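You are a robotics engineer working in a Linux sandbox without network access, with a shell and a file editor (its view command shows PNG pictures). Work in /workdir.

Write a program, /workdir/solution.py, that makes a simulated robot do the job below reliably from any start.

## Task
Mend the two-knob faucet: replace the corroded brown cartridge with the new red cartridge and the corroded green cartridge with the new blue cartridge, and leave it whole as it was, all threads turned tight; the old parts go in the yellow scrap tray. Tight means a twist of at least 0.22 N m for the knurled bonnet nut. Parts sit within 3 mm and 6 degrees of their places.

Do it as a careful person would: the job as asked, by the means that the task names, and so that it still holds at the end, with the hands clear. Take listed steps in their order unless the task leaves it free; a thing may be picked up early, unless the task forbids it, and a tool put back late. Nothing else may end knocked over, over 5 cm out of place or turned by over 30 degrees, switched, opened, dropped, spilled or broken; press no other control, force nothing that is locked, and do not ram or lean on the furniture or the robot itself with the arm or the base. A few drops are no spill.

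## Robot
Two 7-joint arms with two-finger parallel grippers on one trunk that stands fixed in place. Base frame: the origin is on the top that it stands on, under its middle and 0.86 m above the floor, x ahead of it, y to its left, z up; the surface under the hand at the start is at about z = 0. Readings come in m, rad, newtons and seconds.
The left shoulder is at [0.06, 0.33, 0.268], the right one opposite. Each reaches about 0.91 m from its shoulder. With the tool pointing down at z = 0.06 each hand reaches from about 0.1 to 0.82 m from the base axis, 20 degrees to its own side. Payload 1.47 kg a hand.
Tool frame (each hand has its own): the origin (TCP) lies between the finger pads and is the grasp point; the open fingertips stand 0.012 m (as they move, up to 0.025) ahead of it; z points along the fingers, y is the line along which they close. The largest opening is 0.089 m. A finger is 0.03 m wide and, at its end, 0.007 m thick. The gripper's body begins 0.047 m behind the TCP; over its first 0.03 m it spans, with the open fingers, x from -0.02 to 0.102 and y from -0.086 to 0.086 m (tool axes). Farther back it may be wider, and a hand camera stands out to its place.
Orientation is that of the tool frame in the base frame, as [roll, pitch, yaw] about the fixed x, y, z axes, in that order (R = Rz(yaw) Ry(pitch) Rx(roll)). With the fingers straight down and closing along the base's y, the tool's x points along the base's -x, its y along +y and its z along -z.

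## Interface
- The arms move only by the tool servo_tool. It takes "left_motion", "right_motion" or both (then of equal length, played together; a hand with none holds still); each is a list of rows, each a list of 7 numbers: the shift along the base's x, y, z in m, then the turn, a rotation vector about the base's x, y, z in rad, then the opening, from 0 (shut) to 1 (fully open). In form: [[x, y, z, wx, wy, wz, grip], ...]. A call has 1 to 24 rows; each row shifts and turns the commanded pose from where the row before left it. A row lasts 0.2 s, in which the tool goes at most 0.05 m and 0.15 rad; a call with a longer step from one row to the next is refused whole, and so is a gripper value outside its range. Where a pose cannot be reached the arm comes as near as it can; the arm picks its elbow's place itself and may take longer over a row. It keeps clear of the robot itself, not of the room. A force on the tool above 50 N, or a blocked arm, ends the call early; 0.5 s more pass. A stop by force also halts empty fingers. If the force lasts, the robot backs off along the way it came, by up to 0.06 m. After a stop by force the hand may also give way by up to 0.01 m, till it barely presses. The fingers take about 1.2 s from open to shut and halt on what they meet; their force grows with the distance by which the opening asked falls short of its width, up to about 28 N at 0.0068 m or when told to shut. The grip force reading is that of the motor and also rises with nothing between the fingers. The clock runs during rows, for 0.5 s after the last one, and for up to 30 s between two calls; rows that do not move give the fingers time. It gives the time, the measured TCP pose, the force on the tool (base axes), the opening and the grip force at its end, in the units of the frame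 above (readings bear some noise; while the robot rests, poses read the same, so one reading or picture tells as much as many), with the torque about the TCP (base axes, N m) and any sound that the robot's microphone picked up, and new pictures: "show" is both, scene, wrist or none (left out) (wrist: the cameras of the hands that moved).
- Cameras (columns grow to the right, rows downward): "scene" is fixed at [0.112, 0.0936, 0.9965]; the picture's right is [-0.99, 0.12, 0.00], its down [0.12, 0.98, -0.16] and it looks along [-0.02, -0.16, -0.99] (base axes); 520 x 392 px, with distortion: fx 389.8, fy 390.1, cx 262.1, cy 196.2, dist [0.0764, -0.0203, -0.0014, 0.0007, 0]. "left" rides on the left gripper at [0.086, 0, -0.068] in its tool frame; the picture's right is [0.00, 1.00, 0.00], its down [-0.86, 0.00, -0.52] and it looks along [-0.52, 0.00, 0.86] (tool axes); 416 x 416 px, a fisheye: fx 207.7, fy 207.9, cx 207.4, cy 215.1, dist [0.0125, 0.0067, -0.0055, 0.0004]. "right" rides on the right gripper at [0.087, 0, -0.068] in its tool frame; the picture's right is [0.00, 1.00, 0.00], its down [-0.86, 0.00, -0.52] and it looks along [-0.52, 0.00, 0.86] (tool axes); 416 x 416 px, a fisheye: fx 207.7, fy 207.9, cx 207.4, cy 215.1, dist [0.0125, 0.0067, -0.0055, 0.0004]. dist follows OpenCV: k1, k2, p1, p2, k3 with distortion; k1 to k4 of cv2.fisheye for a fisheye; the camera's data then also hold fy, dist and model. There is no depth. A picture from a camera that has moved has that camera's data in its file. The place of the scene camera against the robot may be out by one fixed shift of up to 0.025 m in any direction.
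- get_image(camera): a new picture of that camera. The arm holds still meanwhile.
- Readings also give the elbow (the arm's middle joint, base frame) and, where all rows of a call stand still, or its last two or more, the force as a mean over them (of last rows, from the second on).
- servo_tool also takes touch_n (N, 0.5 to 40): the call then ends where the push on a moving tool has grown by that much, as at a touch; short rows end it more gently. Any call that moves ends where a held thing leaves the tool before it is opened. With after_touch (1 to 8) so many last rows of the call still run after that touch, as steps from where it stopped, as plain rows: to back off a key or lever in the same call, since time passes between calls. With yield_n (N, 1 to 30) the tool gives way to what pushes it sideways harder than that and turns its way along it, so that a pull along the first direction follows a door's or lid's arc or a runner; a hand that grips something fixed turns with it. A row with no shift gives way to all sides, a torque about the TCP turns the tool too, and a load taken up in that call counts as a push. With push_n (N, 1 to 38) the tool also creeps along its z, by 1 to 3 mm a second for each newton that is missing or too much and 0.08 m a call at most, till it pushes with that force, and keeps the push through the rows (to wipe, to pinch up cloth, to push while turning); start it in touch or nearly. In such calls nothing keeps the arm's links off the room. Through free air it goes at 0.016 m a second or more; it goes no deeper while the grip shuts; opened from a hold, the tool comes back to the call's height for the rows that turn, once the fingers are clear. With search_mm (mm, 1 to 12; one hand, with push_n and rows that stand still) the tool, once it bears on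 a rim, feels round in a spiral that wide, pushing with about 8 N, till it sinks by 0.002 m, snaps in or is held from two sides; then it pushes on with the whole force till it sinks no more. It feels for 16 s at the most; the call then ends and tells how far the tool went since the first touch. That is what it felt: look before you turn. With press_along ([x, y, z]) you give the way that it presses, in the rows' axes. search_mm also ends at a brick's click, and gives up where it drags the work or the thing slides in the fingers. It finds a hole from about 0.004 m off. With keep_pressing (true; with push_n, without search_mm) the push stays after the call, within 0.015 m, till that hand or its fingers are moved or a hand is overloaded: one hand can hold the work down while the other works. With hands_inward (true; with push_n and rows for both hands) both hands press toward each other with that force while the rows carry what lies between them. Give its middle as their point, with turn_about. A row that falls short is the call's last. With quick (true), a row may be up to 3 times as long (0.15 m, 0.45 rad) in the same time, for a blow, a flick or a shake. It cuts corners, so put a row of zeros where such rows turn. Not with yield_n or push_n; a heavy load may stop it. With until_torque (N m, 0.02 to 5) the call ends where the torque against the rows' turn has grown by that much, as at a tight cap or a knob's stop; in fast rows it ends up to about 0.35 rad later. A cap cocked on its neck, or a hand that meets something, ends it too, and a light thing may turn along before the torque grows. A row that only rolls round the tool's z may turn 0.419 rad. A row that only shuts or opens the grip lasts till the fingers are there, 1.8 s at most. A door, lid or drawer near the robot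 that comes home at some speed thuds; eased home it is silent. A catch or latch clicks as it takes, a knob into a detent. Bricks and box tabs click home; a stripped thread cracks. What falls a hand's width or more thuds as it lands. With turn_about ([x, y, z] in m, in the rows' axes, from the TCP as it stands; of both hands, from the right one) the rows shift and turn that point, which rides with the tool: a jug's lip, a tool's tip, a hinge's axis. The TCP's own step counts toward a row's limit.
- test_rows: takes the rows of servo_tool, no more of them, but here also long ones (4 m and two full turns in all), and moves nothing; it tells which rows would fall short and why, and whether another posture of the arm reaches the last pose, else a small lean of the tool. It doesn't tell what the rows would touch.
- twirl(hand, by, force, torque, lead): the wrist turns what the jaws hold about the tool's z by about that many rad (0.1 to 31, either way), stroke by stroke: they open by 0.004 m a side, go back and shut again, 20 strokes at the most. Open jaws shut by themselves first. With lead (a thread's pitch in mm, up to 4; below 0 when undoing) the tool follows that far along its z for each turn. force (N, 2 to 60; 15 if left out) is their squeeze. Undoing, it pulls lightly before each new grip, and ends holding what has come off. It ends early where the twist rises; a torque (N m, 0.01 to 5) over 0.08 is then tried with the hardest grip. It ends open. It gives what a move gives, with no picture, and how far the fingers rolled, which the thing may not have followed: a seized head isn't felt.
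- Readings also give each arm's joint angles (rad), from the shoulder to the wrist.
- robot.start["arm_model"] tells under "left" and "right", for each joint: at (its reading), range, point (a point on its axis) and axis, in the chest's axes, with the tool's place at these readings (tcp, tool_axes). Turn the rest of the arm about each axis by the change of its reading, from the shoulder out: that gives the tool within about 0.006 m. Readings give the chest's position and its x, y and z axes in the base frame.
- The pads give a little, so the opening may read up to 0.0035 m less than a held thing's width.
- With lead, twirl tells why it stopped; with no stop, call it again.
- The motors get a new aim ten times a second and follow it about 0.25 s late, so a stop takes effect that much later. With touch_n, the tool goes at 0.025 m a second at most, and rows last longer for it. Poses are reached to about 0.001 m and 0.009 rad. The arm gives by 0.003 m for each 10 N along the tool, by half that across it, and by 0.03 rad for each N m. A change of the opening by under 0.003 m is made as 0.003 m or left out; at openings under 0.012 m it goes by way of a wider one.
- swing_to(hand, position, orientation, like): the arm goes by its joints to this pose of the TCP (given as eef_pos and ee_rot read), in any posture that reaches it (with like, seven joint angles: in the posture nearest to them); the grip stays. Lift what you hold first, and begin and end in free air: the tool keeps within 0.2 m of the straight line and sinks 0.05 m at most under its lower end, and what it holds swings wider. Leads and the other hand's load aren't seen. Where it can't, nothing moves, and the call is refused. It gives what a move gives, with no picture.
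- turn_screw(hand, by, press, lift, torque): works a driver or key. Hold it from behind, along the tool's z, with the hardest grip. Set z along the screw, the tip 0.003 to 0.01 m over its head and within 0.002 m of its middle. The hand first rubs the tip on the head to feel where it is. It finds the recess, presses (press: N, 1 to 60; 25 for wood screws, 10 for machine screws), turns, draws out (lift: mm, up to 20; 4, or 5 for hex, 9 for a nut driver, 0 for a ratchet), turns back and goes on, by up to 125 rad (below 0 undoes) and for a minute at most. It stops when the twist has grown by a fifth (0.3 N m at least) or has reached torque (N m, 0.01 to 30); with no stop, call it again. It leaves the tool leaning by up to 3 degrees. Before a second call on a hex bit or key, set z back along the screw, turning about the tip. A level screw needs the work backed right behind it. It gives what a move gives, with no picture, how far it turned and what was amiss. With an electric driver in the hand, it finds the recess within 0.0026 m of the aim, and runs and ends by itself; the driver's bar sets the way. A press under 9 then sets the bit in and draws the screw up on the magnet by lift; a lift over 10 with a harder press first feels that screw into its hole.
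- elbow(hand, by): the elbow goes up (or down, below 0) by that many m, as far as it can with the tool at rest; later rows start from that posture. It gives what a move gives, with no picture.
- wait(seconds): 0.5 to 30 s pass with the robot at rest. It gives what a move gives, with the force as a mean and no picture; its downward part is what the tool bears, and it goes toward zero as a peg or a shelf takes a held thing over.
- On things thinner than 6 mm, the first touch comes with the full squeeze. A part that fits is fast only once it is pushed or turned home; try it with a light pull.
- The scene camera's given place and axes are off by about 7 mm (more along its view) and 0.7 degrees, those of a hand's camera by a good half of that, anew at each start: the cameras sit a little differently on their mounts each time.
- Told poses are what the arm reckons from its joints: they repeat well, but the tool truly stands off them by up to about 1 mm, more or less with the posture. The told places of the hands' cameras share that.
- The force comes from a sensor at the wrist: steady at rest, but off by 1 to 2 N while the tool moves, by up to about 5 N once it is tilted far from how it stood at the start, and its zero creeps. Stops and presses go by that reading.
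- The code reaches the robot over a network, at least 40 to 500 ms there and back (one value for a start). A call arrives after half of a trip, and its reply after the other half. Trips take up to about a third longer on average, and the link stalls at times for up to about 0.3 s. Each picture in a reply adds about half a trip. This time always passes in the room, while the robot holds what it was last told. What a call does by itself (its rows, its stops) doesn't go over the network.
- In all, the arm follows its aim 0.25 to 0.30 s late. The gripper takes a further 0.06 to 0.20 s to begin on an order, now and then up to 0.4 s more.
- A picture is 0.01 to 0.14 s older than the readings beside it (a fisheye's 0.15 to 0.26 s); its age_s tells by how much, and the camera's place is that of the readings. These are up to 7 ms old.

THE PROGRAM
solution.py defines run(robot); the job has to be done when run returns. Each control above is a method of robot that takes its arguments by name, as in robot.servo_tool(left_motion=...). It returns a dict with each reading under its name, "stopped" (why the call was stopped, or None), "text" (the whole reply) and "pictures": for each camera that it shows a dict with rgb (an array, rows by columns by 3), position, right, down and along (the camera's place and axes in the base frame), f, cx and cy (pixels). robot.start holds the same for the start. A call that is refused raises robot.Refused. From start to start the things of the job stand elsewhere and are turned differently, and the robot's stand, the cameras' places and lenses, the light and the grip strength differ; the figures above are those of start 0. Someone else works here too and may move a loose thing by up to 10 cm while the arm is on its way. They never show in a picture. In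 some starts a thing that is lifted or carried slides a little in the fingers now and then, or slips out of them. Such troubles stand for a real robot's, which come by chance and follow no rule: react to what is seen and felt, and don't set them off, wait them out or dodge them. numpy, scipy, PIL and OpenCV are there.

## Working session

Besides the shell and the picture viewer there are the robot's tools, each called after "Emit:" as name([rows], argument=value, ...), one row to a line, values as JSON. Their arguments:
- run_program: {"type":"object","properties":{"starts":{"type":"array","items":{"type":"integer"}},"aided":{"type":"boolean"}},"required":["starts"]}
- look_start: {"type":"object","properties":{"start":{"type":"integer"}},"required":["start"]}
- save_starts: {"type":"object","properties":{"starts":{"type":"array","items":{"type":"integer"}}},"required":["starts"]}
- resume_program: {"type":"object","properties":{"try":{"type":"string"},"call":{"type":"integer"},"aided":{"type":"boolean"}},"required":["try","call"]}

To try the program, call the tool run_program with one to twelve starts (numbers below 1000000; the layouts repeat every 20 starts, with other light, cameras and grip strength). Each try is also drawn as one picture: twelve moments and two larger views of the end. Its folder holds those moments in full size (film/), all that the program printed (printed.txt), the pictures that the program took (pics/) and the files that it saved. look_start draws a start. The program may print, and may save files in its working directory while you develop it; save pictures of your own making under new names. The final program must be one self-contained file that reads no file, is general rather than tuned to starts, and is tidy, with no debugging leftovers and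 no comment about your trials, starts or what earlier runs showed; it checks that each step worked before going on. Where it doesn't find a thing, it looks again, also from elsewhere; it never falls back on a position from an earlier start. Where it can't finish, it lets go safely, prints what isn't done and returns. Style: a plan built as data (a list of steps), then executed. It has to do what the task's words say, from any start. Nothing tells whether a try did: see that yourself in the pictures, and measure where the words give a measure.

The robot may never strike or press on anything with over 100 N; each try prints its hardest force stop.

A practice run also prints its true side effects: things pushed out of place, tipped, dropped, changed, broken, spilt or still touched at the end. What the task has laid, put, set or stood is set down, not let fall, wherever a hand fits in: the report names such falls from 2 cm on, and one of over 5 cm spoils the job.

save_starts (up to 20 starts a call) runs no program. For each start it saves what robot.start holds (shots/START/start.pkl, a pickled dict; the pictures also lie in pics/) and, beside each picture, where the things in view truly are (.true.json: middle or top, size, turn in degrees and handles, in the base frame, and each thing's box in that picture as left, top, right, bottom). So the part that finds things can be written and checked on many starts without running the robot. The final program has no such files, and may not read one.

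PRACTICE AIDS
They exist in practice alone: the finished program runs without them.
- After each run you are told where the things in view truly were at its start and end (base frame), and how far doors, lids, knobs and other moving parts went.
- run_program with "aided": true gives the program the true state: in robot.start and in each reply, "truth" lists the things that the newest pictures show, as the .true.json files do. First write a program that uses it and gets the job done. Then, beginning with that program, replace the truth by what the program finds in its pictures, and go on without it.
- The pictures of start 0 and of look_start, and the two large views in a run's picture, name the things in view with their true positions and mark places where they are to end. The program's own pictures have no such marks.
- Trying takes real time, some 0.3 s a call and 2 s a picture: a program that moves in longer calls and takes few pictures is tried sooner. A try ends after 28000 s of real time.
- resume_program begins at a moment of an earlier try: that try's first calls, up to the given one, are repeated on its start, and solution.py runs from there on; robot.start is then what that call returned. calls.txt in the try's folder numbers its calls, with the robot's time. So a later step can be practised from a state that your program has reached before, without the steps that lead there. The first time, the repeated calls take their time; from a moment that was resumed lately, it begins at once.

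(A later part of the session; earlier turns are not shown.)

```bash
cd /workdir; grep -H "< press" runs/045_*/log.txt | sed -e 's/runs.045_start//; s/.log.txt: *< press//' | awk '{k=substr($1,1,2); a[k]=a[k]" "$2$3} END{for(k in a) print k,a[k]}' | sort; grep -h "< press" runs/040_*/log.txt | tr -d '\n' | sed -e 's/ *< press//g' | cut -c1-700; echo; W=330 dev/L 045_start88 "insert', 'blue" | grep -v "view\|ranked" | sed -n '/feel_in/,/TROUBLE/p' | head -24
```

```text
80  (0.0007,False) (0.0008,False) (0.0003,True) (0.0002,True)
81  (0.0118,False) (0.0103,False) (0.0016,False) (0.0014,False) (0.0007,True) (0.0004,True)
82  (0.0005,False) (0.0002,False) (0.0001,True) (-0.0001,True)
83  (0.0011,False) (0.0012,False) (0.0007,True) (0.0007,True)
85  (0.0007,False) (0.0008,False) (0.0001,True) (0.0001,True)
86  (0.0008,False) (0.0002,False) (0.0007,True) (-0.0003,True)
87  (0.0009,False) (0.0112,False) (0.0009,False) (0.0005,True) (0.0004,True)
88  (0.0002,False) (0.0031,False) (0.0031,False) (0.003,False) (0.003,False) (0.0033,False) (0.0032,False) (0.0032,False)
89  (0.0002,False) (0.0005,False) (-0.0004,True) (-0.0005,True)
92  (0.0005,False) (0.0004,False) (0.0002,True) (0.0002,True)
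96  (0.0006,False) (0.0008,False) (0.0006,True) (-0.0001,True)
 (0.0006, False) (0.0002, False) (-0.0001, True) (0.0001, True) (0.0012, False) (0.0014, False) (0.0004, True) (0.0001, True) (0.001, False) (0.001, False) (0.0, True) (0.0, True) (0.0005, False) (0.0009, False) (0.0004, True) (0.0001, True) (0.0007, False) (0.0011, False) (0.0002, True) (0.0002, True) (-0.0001, False) (-0.0002, False) (-0.0006, True) (-0.0005, True) (0.0006, False) (0.0007, False) (0.0005, True) (0.0, True) (0.0008, False) (0.0012, False) (-0.0001, True) (-0.0003, True)

  > feel_in right 
     #819 r t1049 1 [0.3358 -0.0828 0.1475] j7 -0.85 F [-0.4, 0.0, -0.2] Tz 0.01 g 0.0151 
     #820 r t1050 1 [0.3349 -0.0814 0.1473] j7 -0.85 F [-0.4, -0.1, -0.2] Tz 0.02 g 0.0151 
     #821 r t1052 1 {'touch_n': 2.5} [0.335 -0.0817 0.1266] j7 -0.85 F [-0.1, 1.1, -4.3] Tz 0.0 g 0.0147 TOUCH 
   #838 r SLIDE -0.0216 28 [0.335 -0.0817 0.1266] -> [0.3336 -0.081 0.1061] g 0.0147 127:-0/1 126:6/3 125:7/2 123:8/1 122:11/2 121:12/1 118:12/1 116:11/1 111:8/1 109:9/0 108:11/1 108:17/2 108:22/5 108:24/3 106:26/2 106:28/2 106:-4/2
   #839 r t1069 1 [0.3345 -0.081 0.1079] j7 -0.83 F [-0.2, 0.0, -0.1] Tz 0.02 g 0.0309 
   #840 r t1070 3 [0.334 -0.0813 0.1534] j7 -0.84 F [-0.2, 0.0, -0.1] Tz 0.02 g 0.0309 
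  > press blue cartridge
     #841 r t1072 1 [0.3343 -0.0813 0.1533] j7 -0.84 F [-0.2, -0.1, -0.2] Tz 0.02 g 0.0 
     #843 r t1073 1 [0.3344 -0.0814 0.167] j7 -0.84 F [0.0, -0.1, -0.1] Tz 0.02 g 0.0 
     #844 r t1074 swing_to 1 [0.3358 -0.0819 0.1658] j0.7 -0.3 0.0 2.5 -0.0 0.9 -0.8 OFF 0.01 F [-0.3, -0.1, -0.1] Tz 0.01 g 0.0 
     #846 r t1075 1 [0.3355 -0.0819 0.1655] j7 -0.84 F [-0.3, -0.1, 0.0] Tz 0.02 g 0.0 
     #847 r t1077 1 {'touch_n': 3} [0.3351 -0.0813 0.1389] j7 -0.84 F [-0.2, 0.2, 0.5] Tz 0.02 g 0.0 TOUCH 
     #859 r SLIDE -0.02 35 [0.3351 -0.0813 0.1389] -> [0.3345 -0.0829 0.1389] g 0.0 139:4/1 139:9/1 139:13/2 139:19/3 139:22/3 139:28/4 139:28/4 139:29/3 139:30/2 139:32/2 139:36/2 139:0/0
     #860 r t1089 1 [0.3347 -0.083 0.1762] j7 -0.85 F [-0.2, -0.2, -0.2] Tz 0.01 g 0.0 
  < press (0.0031, False)
  > take_off blue cartridge
    > sight_faucet 
       #861 r t1092 swing_to 1 [0.3551 0.029 0.1901] j0.8 0.0 0.0 2.1 0.0 1.0 -2.3 OFF 0.04 F [-0.1, -0.1, 0.0] Tz 0.02 g 0.0 
       #863 r t1093 1 [0.3553 0.0292 0.1901] j7 -2.26 F [-0.2, -0.1, 0.1] Tz 0.02 g 0.0 
       #866 r t1096 swing_to 1 [0.3551 -0.0905 0.1892] j0.7 -0.3 -0.0 2.4 0.0 1.0 -2.5 OFF 0.00 F [-0.2, 0.0, 0.1] Tz 0.02 g 0.0 
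       #868 r t1098 1 [0.3552 -0.0914 0.1899] j7 -2.46 F [-0.2, -0.1, -0.1] Tz 0.02 g 0.0 
    < sight_faucet [0.3368 -0.0294 0. ] yaw -0.001 ERR [1.8 0.6] ty -90.0
    > take_hold blue cartridge 
```

```bash
cd /workdir; wc -l src/*; cat src/1_core.py src/3_things.py
```

```text
  336 src/1_core.py
  195 src/2_view.py
  153 src/3_things.py
  244 src/4_motion.py
  288 src/5_find.py
  261 src/6_handle.py
  309 src/7_job.py
 1786 total
"""Mend a two-knob faucet: swap both cartridges and put everything back together."""
import heapq
import math
from collections import namedtuple
from contextlib import suppress

import cv2
import numpy as np
from scipy.ndimage import gaussian_filter, map_coordinates
from scipy.optimize import least_squares, minimize
from scipy.spatial.transform import Rotation

FULL_GAP = 0.0887
STIFFNESS = 2400        # N for each m that the arm gives across the tool
AHEAD, LEFT, UP = np.eye(3)
DOWN = np.diag([-1.0, 1.0, -1.0])       # fingers down, closing along y, camera towards the robot


class Trouble(Exception):
    """A step did not work."""


class NoWay(Trouble):
    """No hand can get to a pose."""


class Bump(Trouble):
    """A hand or its load has met something where nothing was known to be."""


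class Stuck(Trouble):
    """A part does not come off its seat."""


# ---------------------------------------------------------------- geometry

def vec(*values):
    return np.array(values, float)


def unit(v):
    return np.asarray(v, float) / np.linalg.norm(v)


def turn(axis, angle):
    """The rotation matrix about a unit axis."""
    x, y, z = axis
    k = np.array([[0, -z, y], [z, 0, -x], [-y, x, 0]], float)
    return np.eye(3) + math.sin(angle) * k + (1 - math.cos(angle)) * (k @ k)


def rotvec(matrix):
    return Rotation.from_matrix(matrix).as_rotvec()


def spun(vector):
    return Rotation.from_rotvec(vector).as_matrix()


def angle_between(one, other):
    return math.acos(np.clip((np.trace(one @ other.T) - 1) / 2, -1, 1))


def down(yaw):
    """Fingers straight down, turned by yaw about the vertical."""
    return turn(UP, yaw) @ DOWN


def levelled(rot):
    """The fingers-down axes nearest to these."""
    return down(math.atan2(-rot[0, 1], rot[1, 1]))


def around(count):
    return np.linspace(-math.pi, math.pi, count, endpoint=False)


def at_height(point, z):
    return vec(point[0], point[1], z)


def apart(one, other):
    """The level distance between two points."""
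    return math.hypot(one[0] - other[0], one[1] - other[1])


class Pose(namedtuple("Pose", "pos rot")):
    """A place and axes."""

    def __call__(self, points):
        return np.asarray(points, float) @ self.rot.T + self.pos

    def __matmul__(self, other):
        return Pose(self(other.pos), self.rot @ other.rot)

    def inverse(self):
        return Pose(-self.pos @ self.rot, self.rot.T)

    def raised(self, by):
        return Pose(self.pos + by * UP, self.rot)

    @property
    def tilt(self):
        return math.acos(np.clip(self.rot[2, 2], -1, 1))


def upright(pos, yaw=0.0):
    return Pose(np.array(pos, float), turn(UP, yaw))


def drum(radius, low, high, x=0.0, y=0.0):
    """Points on the rims of an upright cylinder."""
    return np.array([(x + radius * math.cos(a), y + radius * math.sin(a), z) for z in {low, high} for a in around(20)])


def block(*spans, pitch=0.015):
    """A lattice of points that fills a box, given by its spans along x, y and z."""
    steps = [np.linspace(low, high, math.ceil(abs(high - low) / pitch) + 1) for low, high in spans]
    return np.stack(np.meshgrid(*steps), -1).reshape(-1, 3)


# ---------------------------------------------------------------- kinematics

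class Chain:
    """Forward and inverse kinematics of one arm."""

    def __init__(self, model, chest):
        self.at = np.array(model["at"])
        self.low, self.high = np.array(model["range"]).T
        self.points = np.array(model["point"]) + chest
        self.axes = np.array([unit(a) for a in model["axis"]])
        self.tcp = np.array(model["tcp"]) + chest
        self.rot = Rotation.from_matrix(np.array(model["tool_axes"]).T).as_matrix()

    def forward(self, q):
        """The tool's pose, and each joint's point and axis."""
        rot, shift = np.eye(3), np.zeros(3)
        points, axes = np.empty((7, 3)), np.empty((7, 3))
        for i in range(7):
            points[i], axes[i] = rot @ self.points[i] + shift, rot @ self.axes[i]
            step = turn(axes[i], q[i] - self.at[i])
            rot, shift = step @ rot, step @ (shift - points[i]) + points[i]
        return Pose(rot @ self.tcp + shift, rot @ self.rot), points, axes

    def solve(self, pose, q, rounds):
        """Joint angles near q that give this pose, or None."""
        for _ in range(rounds):
            now, points, axes = self.forward(q)
            error = np.concatenate([pose.pos - now.pos, 0.25 * rotvec(pose.rot @ now.rot.T)])
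            size = np.linalg.norm(error)
            if size < 1e-3:
                return q
            jac = np.vstack([np.cross(axes, now.pos - points).T, 0.25 * axes.T])
            step = jac.T @ np.linalg.solve(jac @ jac.T + 2e-4 * np.eye(6), error * min(1.0, 0.12 / size))
            q = np.clip(q + step, self.low + 0.04, self.high - 0.04)
        return None

    def margin(self, q):
        """How far the joints are from their stops."""
        return float(np.min(np.minimum(q - self.low, self.high - q)))

    def posture(self, pose):
        """The plain elbow-up posture for a pose, or None."""
        wrist = pose((0, 0, -0.25)) - self.points[0]
        q = vec(math.atan2(wrist[1], wrist[0]) * self.axes[0][2], -0.3, 0, 2.1, 0, 1.3, 0)
        now, _, axes = self.forward(q)
        twist = Rotation.from_matrix(pose.rot @ now.rot.T).as_quat()
        q[6] = (2 * math.atan2(twist[:3] @ axes[6], twist[3]) + math.pi) % math.tau - math.pi
        return self.solve(pose, np.clip(q, self.low + 0.05, self.high - 0.05), rounds=30)


# ---------------------------------------------------------------- the arms

def tip_reach(gap):
    """How far the fingertips stand ahead of the TCP at this opening."""
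    return math.sqrt(0.055 ** 2 - (gap / 2 - 0.009) ** 2) - 0.030


HOUSING = np.vstack([block((-0.02, 0.02), (-0.04, 0.04), (-0.047, -0.047)),
                     block((-0.0375, 0.0375), (-0.05, 0.05), (-0.18, -0.062)),
                     block((-0.055, 0.055), (-0.055, 0.055), (-0.31, -0.18), pitch=0.03),
                     block((0.05, 0.102), (-0.016, 0.016), (-0.1, -0.05))])


def hand_points(gap):
    """Points that fill the hand at this opening, in the tool's axes."""
    widths = ((0.0, 0.007), (0.015, 0.008), (0.03, 0.014), (0.045, 0.028), (0.06, 0.042))
    fingers = [block((-0.015, 0.015), (side * gap / 2, side * (gap / 2 + width)), [tip_reach(gap) - back] * 2)
               for side in (-1, 1) for back, width in widths]
    return np.vstack([HOUSING, *fingers])


class Arm:
    """One arm: its readings, the pose that it was last told, and its moves."""

    def __init__(self, robot, readings, side):
        self.robot, self.readings, self.side = robot, readings, side
        self.sign = 1 if side == "left" else -1
        self.chain = Chain(readings["arm_model"][side], np.array(readings["chest position"]))
        self.aim, self.asked_gap = self.pose, min(self.gap, FULL_GAP)
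        self.camera_error, self.camera_gains = np.zeros(6), np.ones(3)
        self.load = self.load_pose = self.load_gap = None
        self.resting = False

    pos = property(lambda self: np.array(self.readings[self.side + "_eef_pos"]))
    rot = property(lambda self: Rotation.from_euler("xyz", self.readings[self.side + "_ee_rot"]).as_matrix())
    pose = property(lambda self: Pose(self.pos, self.rot))
    force = property(lambda self: np.array(self.readings[self.side + "_wrist_force"]))
    torque = property(lambda self: np.array(self.readings[self.side + "_ft_torque"]))
    gap = property(lambda self: self.readings[self.side + "_finger_gap"])
    joints = property(lambda self: np.array(self.readings[self.side + "_joint angles"]))

    def call(self, control, **arguments):
        reply = getattr(self.robot, control)(**arguments)
        self.readings.update(reply)
        return reply

    def play(self, rows, **options):
        """Run rows of shifts and turns; keep track of the pose that they ask for; stop where the robot does."""
        self.resting = False
        for first in range(0, len(rows), 24):
            part = [[*map(float, row), self.asked_gap / FULL_GAP] for row in rows[first:first + 24]]
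            reply = self.call("servo_tool", **{self.side + "_motion": part}, **options)
            ended = reply["stopped"] or "out of reach" in reply["text"]
            for row in np.array(part):
                self.aim = Pose(self.aim.pos + row[:3], spun(row[3:6]) @ self.aim.rot)
            astray = np.linalg.norm(self.pos - self.aim.pos) > 0.006 and np.linalg.norm(self.force) < 3
            if ended or astray or "yield_n" in options or "push_n" in options:
                self.aim = self.pose
            if ended:
                break
        return reply

    def steps_to(self, poses):
        """The shifts and turns that lead from the pose last told through these."""
        return [np.concatenate([goal.pos - last.pos, rotvec(goal.rot @ last.rot.T)])
                for last, goal in zip([self.aim, *poses], poses)]

    def path(self, poses, step=0.045, **options):
        """Go in straight lines through these poses."""
        rows = []
        for leg in self.steps_to(poses):
            count = max(1, math.ceil(np.linalg.norm(leg[:3]) / step), math.ceil(np.linalg.norm(leg[3:]) / 0.145))
            rows += [leg / count] * count
        return self.play(rows, **options)

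    def move(self, pose, **options):
        return self.path([pose], **options)

    def swing(self, posture):
        """Go by the joints to a posture, in legs so short that each is taken the direct way."""
        self.resting, legs = False, 1 + int(np.abs(posture - self.joints)[:6].max())
        for joints in np.linspace(self.joints, posture, legs + 1)[1:]:
            pose = self.chain.forward(joints)[0]
            reply = self.call("swing_to", hand=self.side, position=pose.pos.tolist(), like=joints.tolist(),
                              orientation=Rotation.from_matrix(pose.rot).as_euler("xyz").tolist())
            self.aim = self.pose
            if reply["stopped"]:
                break
        return reply

    def rise(self, by, **options):
        return self.move(self.aim.raised(by), **options)

    def trim(self):
        """Make up for what the tool stands off the pose that it was told."""
        aim = self.aim
        for _ in range(2):
            off = np.concatenate([aim.pos - self.pos, rotvec(aim.rot @ self.rot.T)])
            if np.linalg.norm(off[:3]) > 0.0005 or np.linalg.norm(off[3:]) > 0.008:
                self.play([0.8 * off])
        self.aim = aim

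    def roll(self, angle, rise=0.0, **options):
        """Turn about the vertical with the fingers pointing down."""
        count = max(1, math.ceil(abs(angle) / 0.4))
        return self.play([vec(0, 0, rise, 0, 0, angle) / count] * count, **options)

    def wind_back(self, way):
        """Roll the wrist to where a stroke in this direction has the most room."""
        self.roll(-2.7 * way - self.sign * self.joints[6])

    def stay(self, rows, **options):
        return self.play(np.zeros((rows, 6)), **options)

    def jaws(self, gap, **options):
        self.asked_gap = gap
        return self.stay(1, **options)

    def prepare_jaws(self, gap):
        """Narrow the opening at once, or widen it during the next move."""
        self.asked_gap = gap
        if gap < self.gap - 0.003:
            self.stay(1)

    def slide(self, by, most):
        """Go up or down till there or till the force reaches a limit, and ease off; give what the robot told.

        The arm turns a load along the tool into one across it, which would cock a part in its bore,
        so it goes in short steps and gives way to the sides at each.
        """
        goal, told = self.pos[2] + by, ""
        for _ in range(60):
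            resistance = -np.sign(by) * self.force[2]
            if resistance > most or (goal - self.pos[2]) * by <= 0:
                break
            step = math.copysign(0.0025 if resistance < 25 else 0.0012, by)
            told += self.play([vec(*self.force[:2] / STIFFNESS, step, 0, 0, 0)])["text"]
        if np.linalg.norm(self.force) > 3:
            self.move(self.pose, step=0.004)
        return told

    def bear_down(self, force):
        """Go on down from a touch till the hand presses with this force, and stay so."""
        for _ in range(8):
            if self.force[2] < force:
                self.rise(-0.0015)

    def body(self):
        """Points that fill the hand and its load, in the tool's axes."""
        hand = hand_points(max(self.gap, self.asked_gap))
        return np.vstack([hand, self.load_pose(self.load.points)]) if self.load else hand

    def can_pass(self, poses):
        """Ask the robot whether these poses are in reach, one after the other."""
        rows = [[*map(float, leg), self.asked_gap / FULL_GAP] for leg in self.steps_to(poses)]
        try:
            return "fall short" not in self.robot.test_rows(**{self.side + "_motion": rows})["text"]
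        except self.robot.Refused:
            return False

    def view(self):
        """A picture from the hand's camera, once the hand is still."""
        self.call("wait", seconds=0.5)
        picture = self.call("get_image", camera=self.side)["pictures"][self.side]
        return View(picture, self.rot, self.camera_error, self.camera_gains)


# ---------------------------------------------------------------- the things and their measures

VALVE = 0.051           # from the faucet's middle to each valve; the red side is +y, the spout points to -x
CAP = 0.011             # the radius of a knob's coloured cap
BOARD_TOP = 0.012
TRAY_FLOOR = 0.004
TALLEST = 0.13          # no loose part reaches this high
BOARD_TINT = 1.418, 0.553       # the board's red and blue against its green, in white light
SIDES = {"red": 1, "blue": -1}
SPOUT = (-0.005, 0.077), (-0.027, 0.093), (-0.058, 0.093), (-0.081, 0.075)     # x and z of its bends, on the cover

# solids and marks are given from the foot; seat: the foot's height when fitted; grip: the TCP's place;
# width: what the jaws read when they hold it; opening: how far they open for it.
Kind = namedtuple("Kind", "name solids marks seat grip width opening")


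def disc(radius, z, x=0.0, y=0.0):
    return drum(radius, z, z, x, y)


def knob(colour):
    body = drum(0.0205, 0, 0.032)
    marks = [Mark(disc(CAP, 0.032), colour, 1), Mark(drum(0.0165, 0, 0.031), "chrome", 0.25),
             Mark(disc(0.006, 0), "dark", 0.3), Mark(drum(0.026, -0.005, 0.037), "chrome", -0.12)]
    return Kind("knob", [body], marks, 0.09, vec(0, 0, 0.028), 0.0405, 0.056)


def cartridge(colour, corroded):
    collar, body, stem = drum(0.0074, 0.027, 0.041), drum(0.0103, 0, 0.027), drum(0.0038, 0.041, 0.06)
    if corroded:
        marks = [Mark(np.vstack([collar, drum(0.0103, 0.019, 0.027)]), colour, 1), Mark(drum(0.0103, 0, 0.005), colour, 0.5),
                 Mark(drum(0.0103, 0.007, 0.018), "white", 0.4), Mark(stem, "stem", 0.3)]
    else:
        marks = [Mark(collar, colour, 1), Mark(body, "white", 0.15), Mark(stem, "stem", 0.4)]
    marks.append(Mark(drum(0.016, 0.015, 0.05), colour, -0.5))
    return Kind("cartridge", [collar, body, stem], marks, 0.0515, vec(0, 0, 0.0555), 0.0148, 0.031)


def nut():
    body = drum(0.018, 0, 0.0162)
    marks = [Mark(body, "brass", 1, ground=True), Mark(disc(0.008, 0.0162), "brass", 0),
             Mark(drum(0.024, -0.004, 0.02), "brass", -1)]
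    return Kind("nut", [body], marks, 0.0655, vec(0, 0, 0.027), 0.0365, 0.052)


def plate(margin):
    return np.vstack([disc(0.0275 + margin, 0.045, 0, side * VALVE) for side in (1, -1)])


def spout(margin):
    joints = [drum(0.0098 + margin, z - 0.005, z + 0.005, x) for x, z in SPOUT]
    return [np.vstack(pair) for pair in zip(joints, joints[1:])]


def cover():
    solids = [block((-0.0275, 0.0275), (-0.078, 0.078), (0, 0.045)),
              block((-0.096, 0.012), (-0.011, 0.011), (0.055, 0.104))]
    marks = [Mark(plate(0), "metal", 0.2, ground=True), Mark(drum(0.014, 0.045, 0.06), "metal", 0),
             *(Mark(disc(0.0085, 0.045, 0, side * VALVE), "dark", 1) for side in (1, -1)),
             *(Mark(piece, "metal", 0.3) for piece in spout(0)),
             *(Mark(piece, "metal", -0.2) for piece in (plate(0.012), *spout(0.012)[1:]))]
    return Kind("cover", solids, marks, 0.044, vec(-0.012, 0, 0.091), 0.0207, 0.045)


def chords(*lines, count):
    """Lines through points, each cut into so many pairs of points at even steps."""
    pairs = []
    for line in map(np.array, lines):
        lengths = np.cumsum([0, *np.linalg.norm(np.diff(line, axis=0), axis=1)])
        points = np.transpose([np.interp(np.linspace(0, lengths[-1], count + 1), lengths, axis) for axis in line.T])
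        pairs += zip(points, points[1:])
    return np.array(pairs)


def cover_outlines():
    """The edges of the cover's top, of its holes, and of the spout's flanks."""
    rim, holes = disc(0.0275, 0.045), [disc(0.0085, 0.045, 0, side * VALVE) for side in (1, -1)]
    rim = [*rim[:11] - VALVE * LEFT, *rim[10:] + VALVE * LEFT, rim[0] + VALVE * LEFT, rim[0] - VALVE * LEFT]
    return [chords(rim, count=30), chords(*([*hole, hole[0]] for hole in holes), count=8),
            chords(*([(x, side * 0.0103, z) for x, z in SPOUT] for side in (1, -1)), count=8)]


def tray():
    box = block((-0.0425, 0.0425), (-0.055, 0.055), (0, 0.022))
    marks = [Mark(box, "yellow", 1), Mark(block((-0.06, 0.06), (-0.072, 0.072), (0, 0)), "yellow", -1)]
    return Kind("tray", [box], marks, None, None, None, None)


# The faucet's body on its pedestal, and the board that carries it and the spares' holder.
BOARD = block((-0.14, 0.06), (-0.27, 0.27), (BOARD_TOP, BOARD_TOP))
LABEL = block((-0.139, -0.074), (-0.108, 0.148), (BOARD_TOP, BOARD_TOP))
FIXTURE = [BOARD, block((-0.036, 0.036), (-0.087, 0.087), (0.045, 0.045)),
           block((-0.006, 0.006), (-VALVE, VALVE), (0.06, 0.06)), disc(0.008, 0.072),
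           disc(0.016, 0.076, 0, VALVE), disc(0.016, 0.076, 0, -VALVE),
           block((-0.132, -0.09), (-0.256, -0.152), (0.027, 0.027))]
PLATE_DOTS = [[Mark(disc(0.004, 0.044, -0.0228, side * VALVE), colour, 1)] for colour, side in SIDES.items()]

# Room that is left to the neighbouring things: low and tall ones behind the board, the wall's shelf, those at each end.
KEEP_OUT = [block((0.1, 0.5), (-0.9, 0.9), (0.045, 0.045)), block((0.145, 0.5), (-0.9, 0.9), (0.19, 0.19)),
            block((0.235, 0.5), (-0.9, 0.9), (1, 1)), block((-0.14, 0.5), (0.29, 0.9), (0.09, 0.09)),
            block((-0.14, 0.5), (-0.9, -0.445), (0.19, 0.19))]
UNSEEN = [block((0, 0.9), (-0.9, 0.9), (0.2, 0.2)), block((0.49, 0.9), (-0.9, 0.9), (1, 1))]
TRUNK = [disc(0.051, 0.085), block((-0.1, 0.05), (-0.032, 0.032), (1, 1)),
         *(disc(radius, z, 0.06, y) for radius, z in ((0.064, 0.015), (0.05, 1)) for y in (0.33, -0.33))]


class Part:
    """A thing of the job; its place is "seat", "bench", "hand", or None when it has to be looked for."""

    def __init__(self, name, kind, side=0, place=None):
        self.name, self.kind, self.side, self.place = name, kind, side, place
        self.pose = None
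        self.views_without = []     # views of the bench from before the part was put on it
        self.balked = None          # the hand that last found no way on with it
        self.misses = 0             # how often in a row the fingers have failed to get hold of it
        self.points = np.vstack(kind.solids)
        self.radius, _, self.height = self.points.max(0)

    lies = property(lambda self: self.pose.tilt > 0.15)
    heading = property(lambda self: math.atan2(self.pose.rot[1, 2], self.pose.rot[0, 2]))


class Relief:
    """The heights of what stands on the table, on a grid."""
    CELL, CORNER, SIZE = 0.0025, vec(-0.3, -0.9), np.array([480, 720])

    def __init__(self, solids):
        self.grids = {0: np.zeros(self.SIZE[::-1], np.float32)}
        for points in sorted(solids, key=lambda points: points[:, 2].max()):
            cv2.fillConvexPoly(self.grids[0], cv2.convexHull(self.cells(points)), float(points[:, 2].max()))

    def cells(self, points):
        return np.clip(np.round((points[..., :2] - self.CORNER) / self.CELL), 0, self.SIZE - 1).astype(np.int32)

    def under(self, points, margin=0.0):
        """The greatest height within a margin of each point."""
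        cells = round(margin / self.CELL)
        if cells not in self.grids:
            kernel = cv2.getStructuringElement(cv2.MORPH_ELLIPSE, (2 * cells + 1,) * 2)
            self.grids[cells] = cv2.dilate(self.grids[0], kernel)
        index = self.cells(points)
        return self.grids[cells][index[..., 1], index[..., 0]]

    def hides(self, point, eye, margin=0.0):
        """Whether something stands within a margin of the line of sight."""
        line = point + np.outer(np.arange(0.012, 0.2, 0.004), unit(eye - point))
        return bool(np.any(line[:, 2] < self.under(line, margin)))

    def room(self, points, margin):
        """How far the points stay above what lies within a margin of them."""
        return float((points[:, 2] - self.under(points, margin)).min())
```

```bash
cd /workdir; cat src/4_motion.py
```

```text
# ---------------------------------------------------------------- moving among the things

Option = namedtuple("Option", "arm pose cost", defaults=[0.0])


def forearm_grazes(arm, posture, relief):
    """Whether the arm between elbow and wrist comes down among the things."""
    forearm = np.linspace(*arm.chain.forward(posture)[1][[3, 5]], 10)
    return np.any(forearm[:, 2] < np.minimum(relief.under(forearm, 0.07), TALLEST) + 0.07)


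def can_swing(arm, first, last, relief):
    """Whether the joints' direct way between two postures keeps over the things and clear of them."""
    body, way = arm.body(), np.linspace(first, last, 50)
    places = [arm.chain.forward(joints)[0](body) for joints in way]
    floor = min(TALLEST, places[0][:, 2].min() - 0.005)
    for joints, points in zip(way, places):
        margin = min(0.02, *(0.002 + 0.2 * np.abs(points - end).max() for end in (places[0], places[-1])))
        if points[:, 2].min() < floor or relief.room(points, margin) < margin / 2 or forearm_grazes(arm, joints, relief):
            return False
    return True


def swing_way(arm, goal, relief):
    """Postures through which an arm can swing to a pose, directly or by way of places before the robot; or None."""
    first, last = arm.joints, arm.chain.posture(goal)
    for shares in ((), (0.5,), (0.2,), (0.8,), (0.1, 0.6), (0.4, 0.9)) if last is not None else ():
        way = [first]
        for share in shares:
            _, y, z = arm.pos + share * (goal.pos - arm.pos)
            way.append(arm.chain.posture(Pose(vec(0.28, y, max(z, 0.22)), DOWN)))
            if way[-1] is not None:
                way[-1][6] = first[6] + share * (last[6] - first[6])
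        if all(later is not None and can_swing(arm, earlier, later, relief) for earlier, later in zip(way, [*way[1:], last])):
            return [*way[1:], last]
    return None


class Bench:
    """Knows where the things are, and moves the hands so that they keep clear of them."""

    def __init__(self, robot):
        self.robot, self.readings = robot, dict(robot.start)
        self.arms = [Arm(robot, self.readings, side) for side in ("right", "left")]
        self.faucet, self.keep_out, self.bumps = None, [], []
        parts = [Part("cover", cover(), 0, "seat"), Part("tray", tray())]
        for (colour, side), old in zip(SIDES.items(), ("brown", "green")):
            parts += [Part(f"{colour} knob", knob(colour), side, "seat"), Part(f"{colour} nut", nut(), side, "seat"),
                      Part(f"{old} cartridge", cartridge(old, True), side, "seat"),
                      Part(f"{colour} cartridge", cartridge(colour, False), side)]
        self.parts = {part.name: part for part in parts}

    def seat(self, part):
        """The pose of a part when it is fitted."""
        return self.faucet @ upright((0, part.side * VALVE, part.kind.seat))

    def set_faucet(self, pose):
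        """Note where the faucet stands; what is fitted to it goes along."""
        self.faucet = pose
        for part in self.parts.values():
            if part.place == "seat":
                part.pose = self.seat(part)

    def set_room(self, pose):
        """Note where the faucet stands at first, and with it the room that is left to its neighbours."""
        self.set_faucet(pose)
        self.keep_out = list(map(pose, KEEP_OUT))

    def solids(self, but=()):
        """The shapes of the faucet and of the parts whose places are known."""
        return [*map(self.faucet, FIXTURE), *(part.pose(solid) for part in self.parts.values() for solid in part.kind.solids
                                              if part.place in ("seat", "bench") and part not in but)]

    def cover_room(self):
        """The shapes of the cover as it sits on the faucet."""
        cover = self.parts["cover"]
        return list(map(self.seat(cover), cover.kind.solids))

    def relief(self, but=(), also=()):
        return Relief([*TRUNK, *also, *(self.keep_out + self.solids(but) if self.faucet else UNSEEN)])

    def other(self, arm):
        return self.arms[arm is self.arms[0]]

    def strain(self, arm, pose, hand, relief):
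        """How awkward a pose is; infinite where the arm cannot take it or would touch something."""
        points = pose(hand)
        if relief.room(points, 0.0025) < 0.001:
            return math.inf
        posture = arm.chain.posture(pose)
        if posture is None or arm.chain.margin(posture) < 0.1 or forearm_grazes(arm, posture, relief):
            return math.inf
        cramped = sum(relief.room(points, margin) < 0.001 for margin in (0.005, 0.01, 0.015))
        stretched = max(0.0, apart(pose.pos, arm.chain.points[0]) - 0.45)
        wrist = pose((0, 0, -0.25))
        tucked = max(0.0, 0.24 - apart(wrist, self.other(arm).chain.points[0]), 0.17 - apart(wrist, (0, 0)))
        return 4 * max(0.0, 0.5 - arm.chain.margin(posture)) + 0.5 * cramped + 10 * stretched + 50 * tucked

    def route(self, arm, corners, goal, roll, relief):
        """Poses that lead by way of the corners to the goal, over everything; a load stays as low as it can."""
        body, floor = arm.body(), 0.0 if arm.load else TALLEST
        start, spin = arm.aim, rotvec(goal.rot @ turn(UP, -roll) @ arm.aim.rot.T)
        sweep = np.linalg.norm(spin + roll * start.rot[:, 2])
        stops = [(start.pos, 0), *zip(corners, (0, 1)), (goal.pos, 1)]
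        samples = [(start.pos, 0)]
        for (here, begun), (there, ended) in zip(stops, stops[1:]):
            count = 3 * max(1, math.ceil(apart(here, there) / 0.04), math.ceil((ended - begun) * sweep / 0.135))
            samples += [(here + (there - here) * k / count, begun + (ended - begun) * k / count)
                        for k in range(1, count + 1)]
        poses = [Pose(pos, spun(share * spin) @ start.rot @ turn(UP, share * roll)) for pos, share in samples]
        ends = [min(apart(pose.pos, end.pos) + 0.1 * angle_between(pose.rot, end.rot) for end in (start, goal))
                for pose in poses]
        need = np.array([pose.pos[2] + max(0.0, 0.012 - relief.room(pose(body), min(0.0125, 0.002 + 0.2 * way)),
                                           floor - pose(body)[:, 2].min()) for pose, way in zip(poses, ends)])
        if need.max() > 0.6:
            return None
        need = np.array([need[max(0, k - 2):k + 3].max() for k in range(0, len(poses), 3)])
        need = np.minimum(np.maximum.accumulate(need), np.maximum.accumulate(need[::-1])[::-1])
        return [Pose(at_height(pose.pos, z), pose.rot) for pose, z in zip(poses[::3], need)] + [goal]

    def glide(self, arm, goal, then, relief):
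        """Go to a pose in straight lines, if the arm can follow them."""
        self.raise_elbow(arm)
        roll = -arm.sign * (arm.chain.posture(goal)[6] - arm.joints[6])
        out = [vec(max(pos[0], 0.26), *pos[1:]) for pos in (arm.aim.pos, goal.pos)]
        for corners in ([], out, [out[0], out[0]], [out[1], out[1]]):
            poses = self.route(arm, corners, goal, roll, relief)
            if poses and arm.can_pass([*poses[:-1][::max(2, math.ceil(len(poses) / 18))], goal, *then]):
                self.follow(arm, poses)
                return True
        return False

    def swing(self, arm, goal, then, relief):
        """Rise over the things, go by the joints to the plain posture over a pose, and come down to it, if there is room."""
        body = arm.body()
        for height in (0.14, 0.17, 0.21):
            start, end = (pose.raised(max(0.0, height - pose(body)[:, 2].min())) for pose in (arm.aim, goal))
            if start.pos[2] > arm.aim.pos[2] + 0.005 and arm.can_pass([start]):
                self.follow(arm, [start])
            way = swing_way(arm, end, relief)
            if way:
                with suppress(self.robot.Refused):
                    for posture in way:
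                        self.check_move(arm, arm.swing(posture), arm.chain.forward(posture)[0])
                    if arm.can_pass([goal, *then]):
                        self.follow(arm, [goal])
                        return True
        return False

    def travel(self, arm, goal, then=()):
        """Go to a pose from which the poses in then are in reach; False where there is no way.

        Straight lines keep a load low, but the arm's posture drifts on them; a swing sets it right again.
        """
        other = self.other(arm)
        relief = self.relief(also=[other.pose(other.body())])
        ways = (self.glide, self.swing) if arm.load else (self.swing, self.glide)
        return arm.chain.posture(goal) is not None and any(way(arm, goal, then, relief) for way in ways)

    def follow(self, arm, poses):
        """Go through these poses; come down among the things by feel, as one of them may have been moved."""
        body = arm.body()
        split = next((k for k, (last, pose) in enumerate(zip([arm.aim, *poses], poses))
                      if pose.pos[2] < last.pos[2] - 0.001 and pose(body)[:, 2].min() < TALLEST - 0.001), len(poses))
        for stretch, options in ((poses[:split], {}), (poses[split:], {"touch_n": 8})):
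            if stretch:
                self.check_move(arm, arm.path(stretch, **options), stretch[-1])

    def check_move(self, arm, reply, goal):
        """Make sure that a hand has got to a pose, and its load with it."""
        self.check_load(arm)
        if reply["stopped"]:
            raise self.bump(arm, f"the {arm.side} hand was stopped on its way")
        if np.linalg.norm(arm.pos - goal.pos) > 0.01 or angle_between(arm.rot, goal.rot) > 0.06:
            raise Trouble(f"the {arm.side} hand did not get through")

    def bump(self, arm, text):
        """Note where a hand has met something; give the trouble to raise."""
        self.bumps.append(arm.pos)
        return Bump(text)

    def check_load(self, arm):
        """Make sure that the hand still holds its part."""
        part = arm.load
        if part and arm.gap < arm.load_gap - 0.004:
            if part.kind.name == "cartridge" and arm.gap > 0.005:
                arm.load_pose, arm.load_gap = arm.load_pose @ upright((0, 0, -0.016)), arm.gap
                raise Trouble(f"the {part.name} slid down to a thinner part")
            part.pose, part.place, arm.load = arm.pose @ arm.load_pose, None, None
            if apart(part.pose.pos, self.seat(part).pos) < 0.006:
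                part.pose, part.place = self.seat(part), "seat"
            raise Trouble(f"the {part.name} slipped out of the fingers")

    def raise_elbow(self, arm):
        """Bring a sunken elbow back up."""
        posture = arm.chain.posture(arm.pose)
        if posture is not None:
            sunk = arm.chain.forward(posture)[1][3, 2] - arm.readings[arm.side + "_elbow"][2]
            if sunk > 0.06:
                with suppress(self.robot.Refused):
                    arm.call("elbow", hand=arm.side, by=float(sunk))

    def reach(self, options, hover=0.0, gap=None, but=()):
        """Bring a hand over the least awkward of these poses, the other hand out of its way; give that option."""
        relief, hands = self.relief(but), {arm: hand_points(arm.gap if gap is None else gap) for arm in self.arms}
        queue = [(option.cost + 0.15 * angle_between(option.pose.rot, option.arm.aim.rot) + 0.6 * option.arm.resting,
                  index, False) for index, option in enumerate(options)]
        heapq.heapify(queue)
        while queue and queue[0][0] < math.inf:
            cost, index, weighed = heapq.heappop(queue)
            option = options[index]
            if not weighed:
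                cost += self.strain(option.arm, option.pose, hands[option.arm], relief)
                heapq.heappush(queue, (cost, index, True))
                continue
            self.rest(self.other(option.arm))
            if gap is not None and not option.arm.load:
                option.arm.prepare_jaws(gap)
            if self.travel(option.arm, option.pose.raised(hover), [option.pose]):
                return option
        raise NoWay("no hand finds a way there")

    def rest(self, arm):
        """Take a hand out to its side."""
        if not arm.resting and not any(self.travel(arm, Pose(vec(0.26, arm.sign * 0.57, 0.3), down(arm.sign * yaw)))
                                       for yaw in (1.4, 2.2, -2.6)):
            raise Trouble(f"the {arm.side} hand finds no way out to its side")
        arm.resting = True

    def look(self, pos, yaw=0.0, arms=None):
        """A view from a hand at about this place, turned by about this yaw."""
        busy = [arm for arm in self.arms if arm.load]
        shifts = ((0, 0, 0), (0, 0, 0.06), (0.08, 0, 0.06), (-0.08, 0, 0.12))
        options = [Option(arm, Pose(pos + shift, down(yaw + off)), abs(off) + 12 * np.linalg.norm(shift))
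                   for arm in busy or arms or self.arms for shift in shifts for off in around(8)]
        return self.unlabelled(self.reach(options).arm.view())

    def unlabelled(self, view):
        """The view, with the board's paper label not taken for chrome."""
        if self.faucet:
            view.blank("chrome", self.faucet(LABEL))
        return view
```

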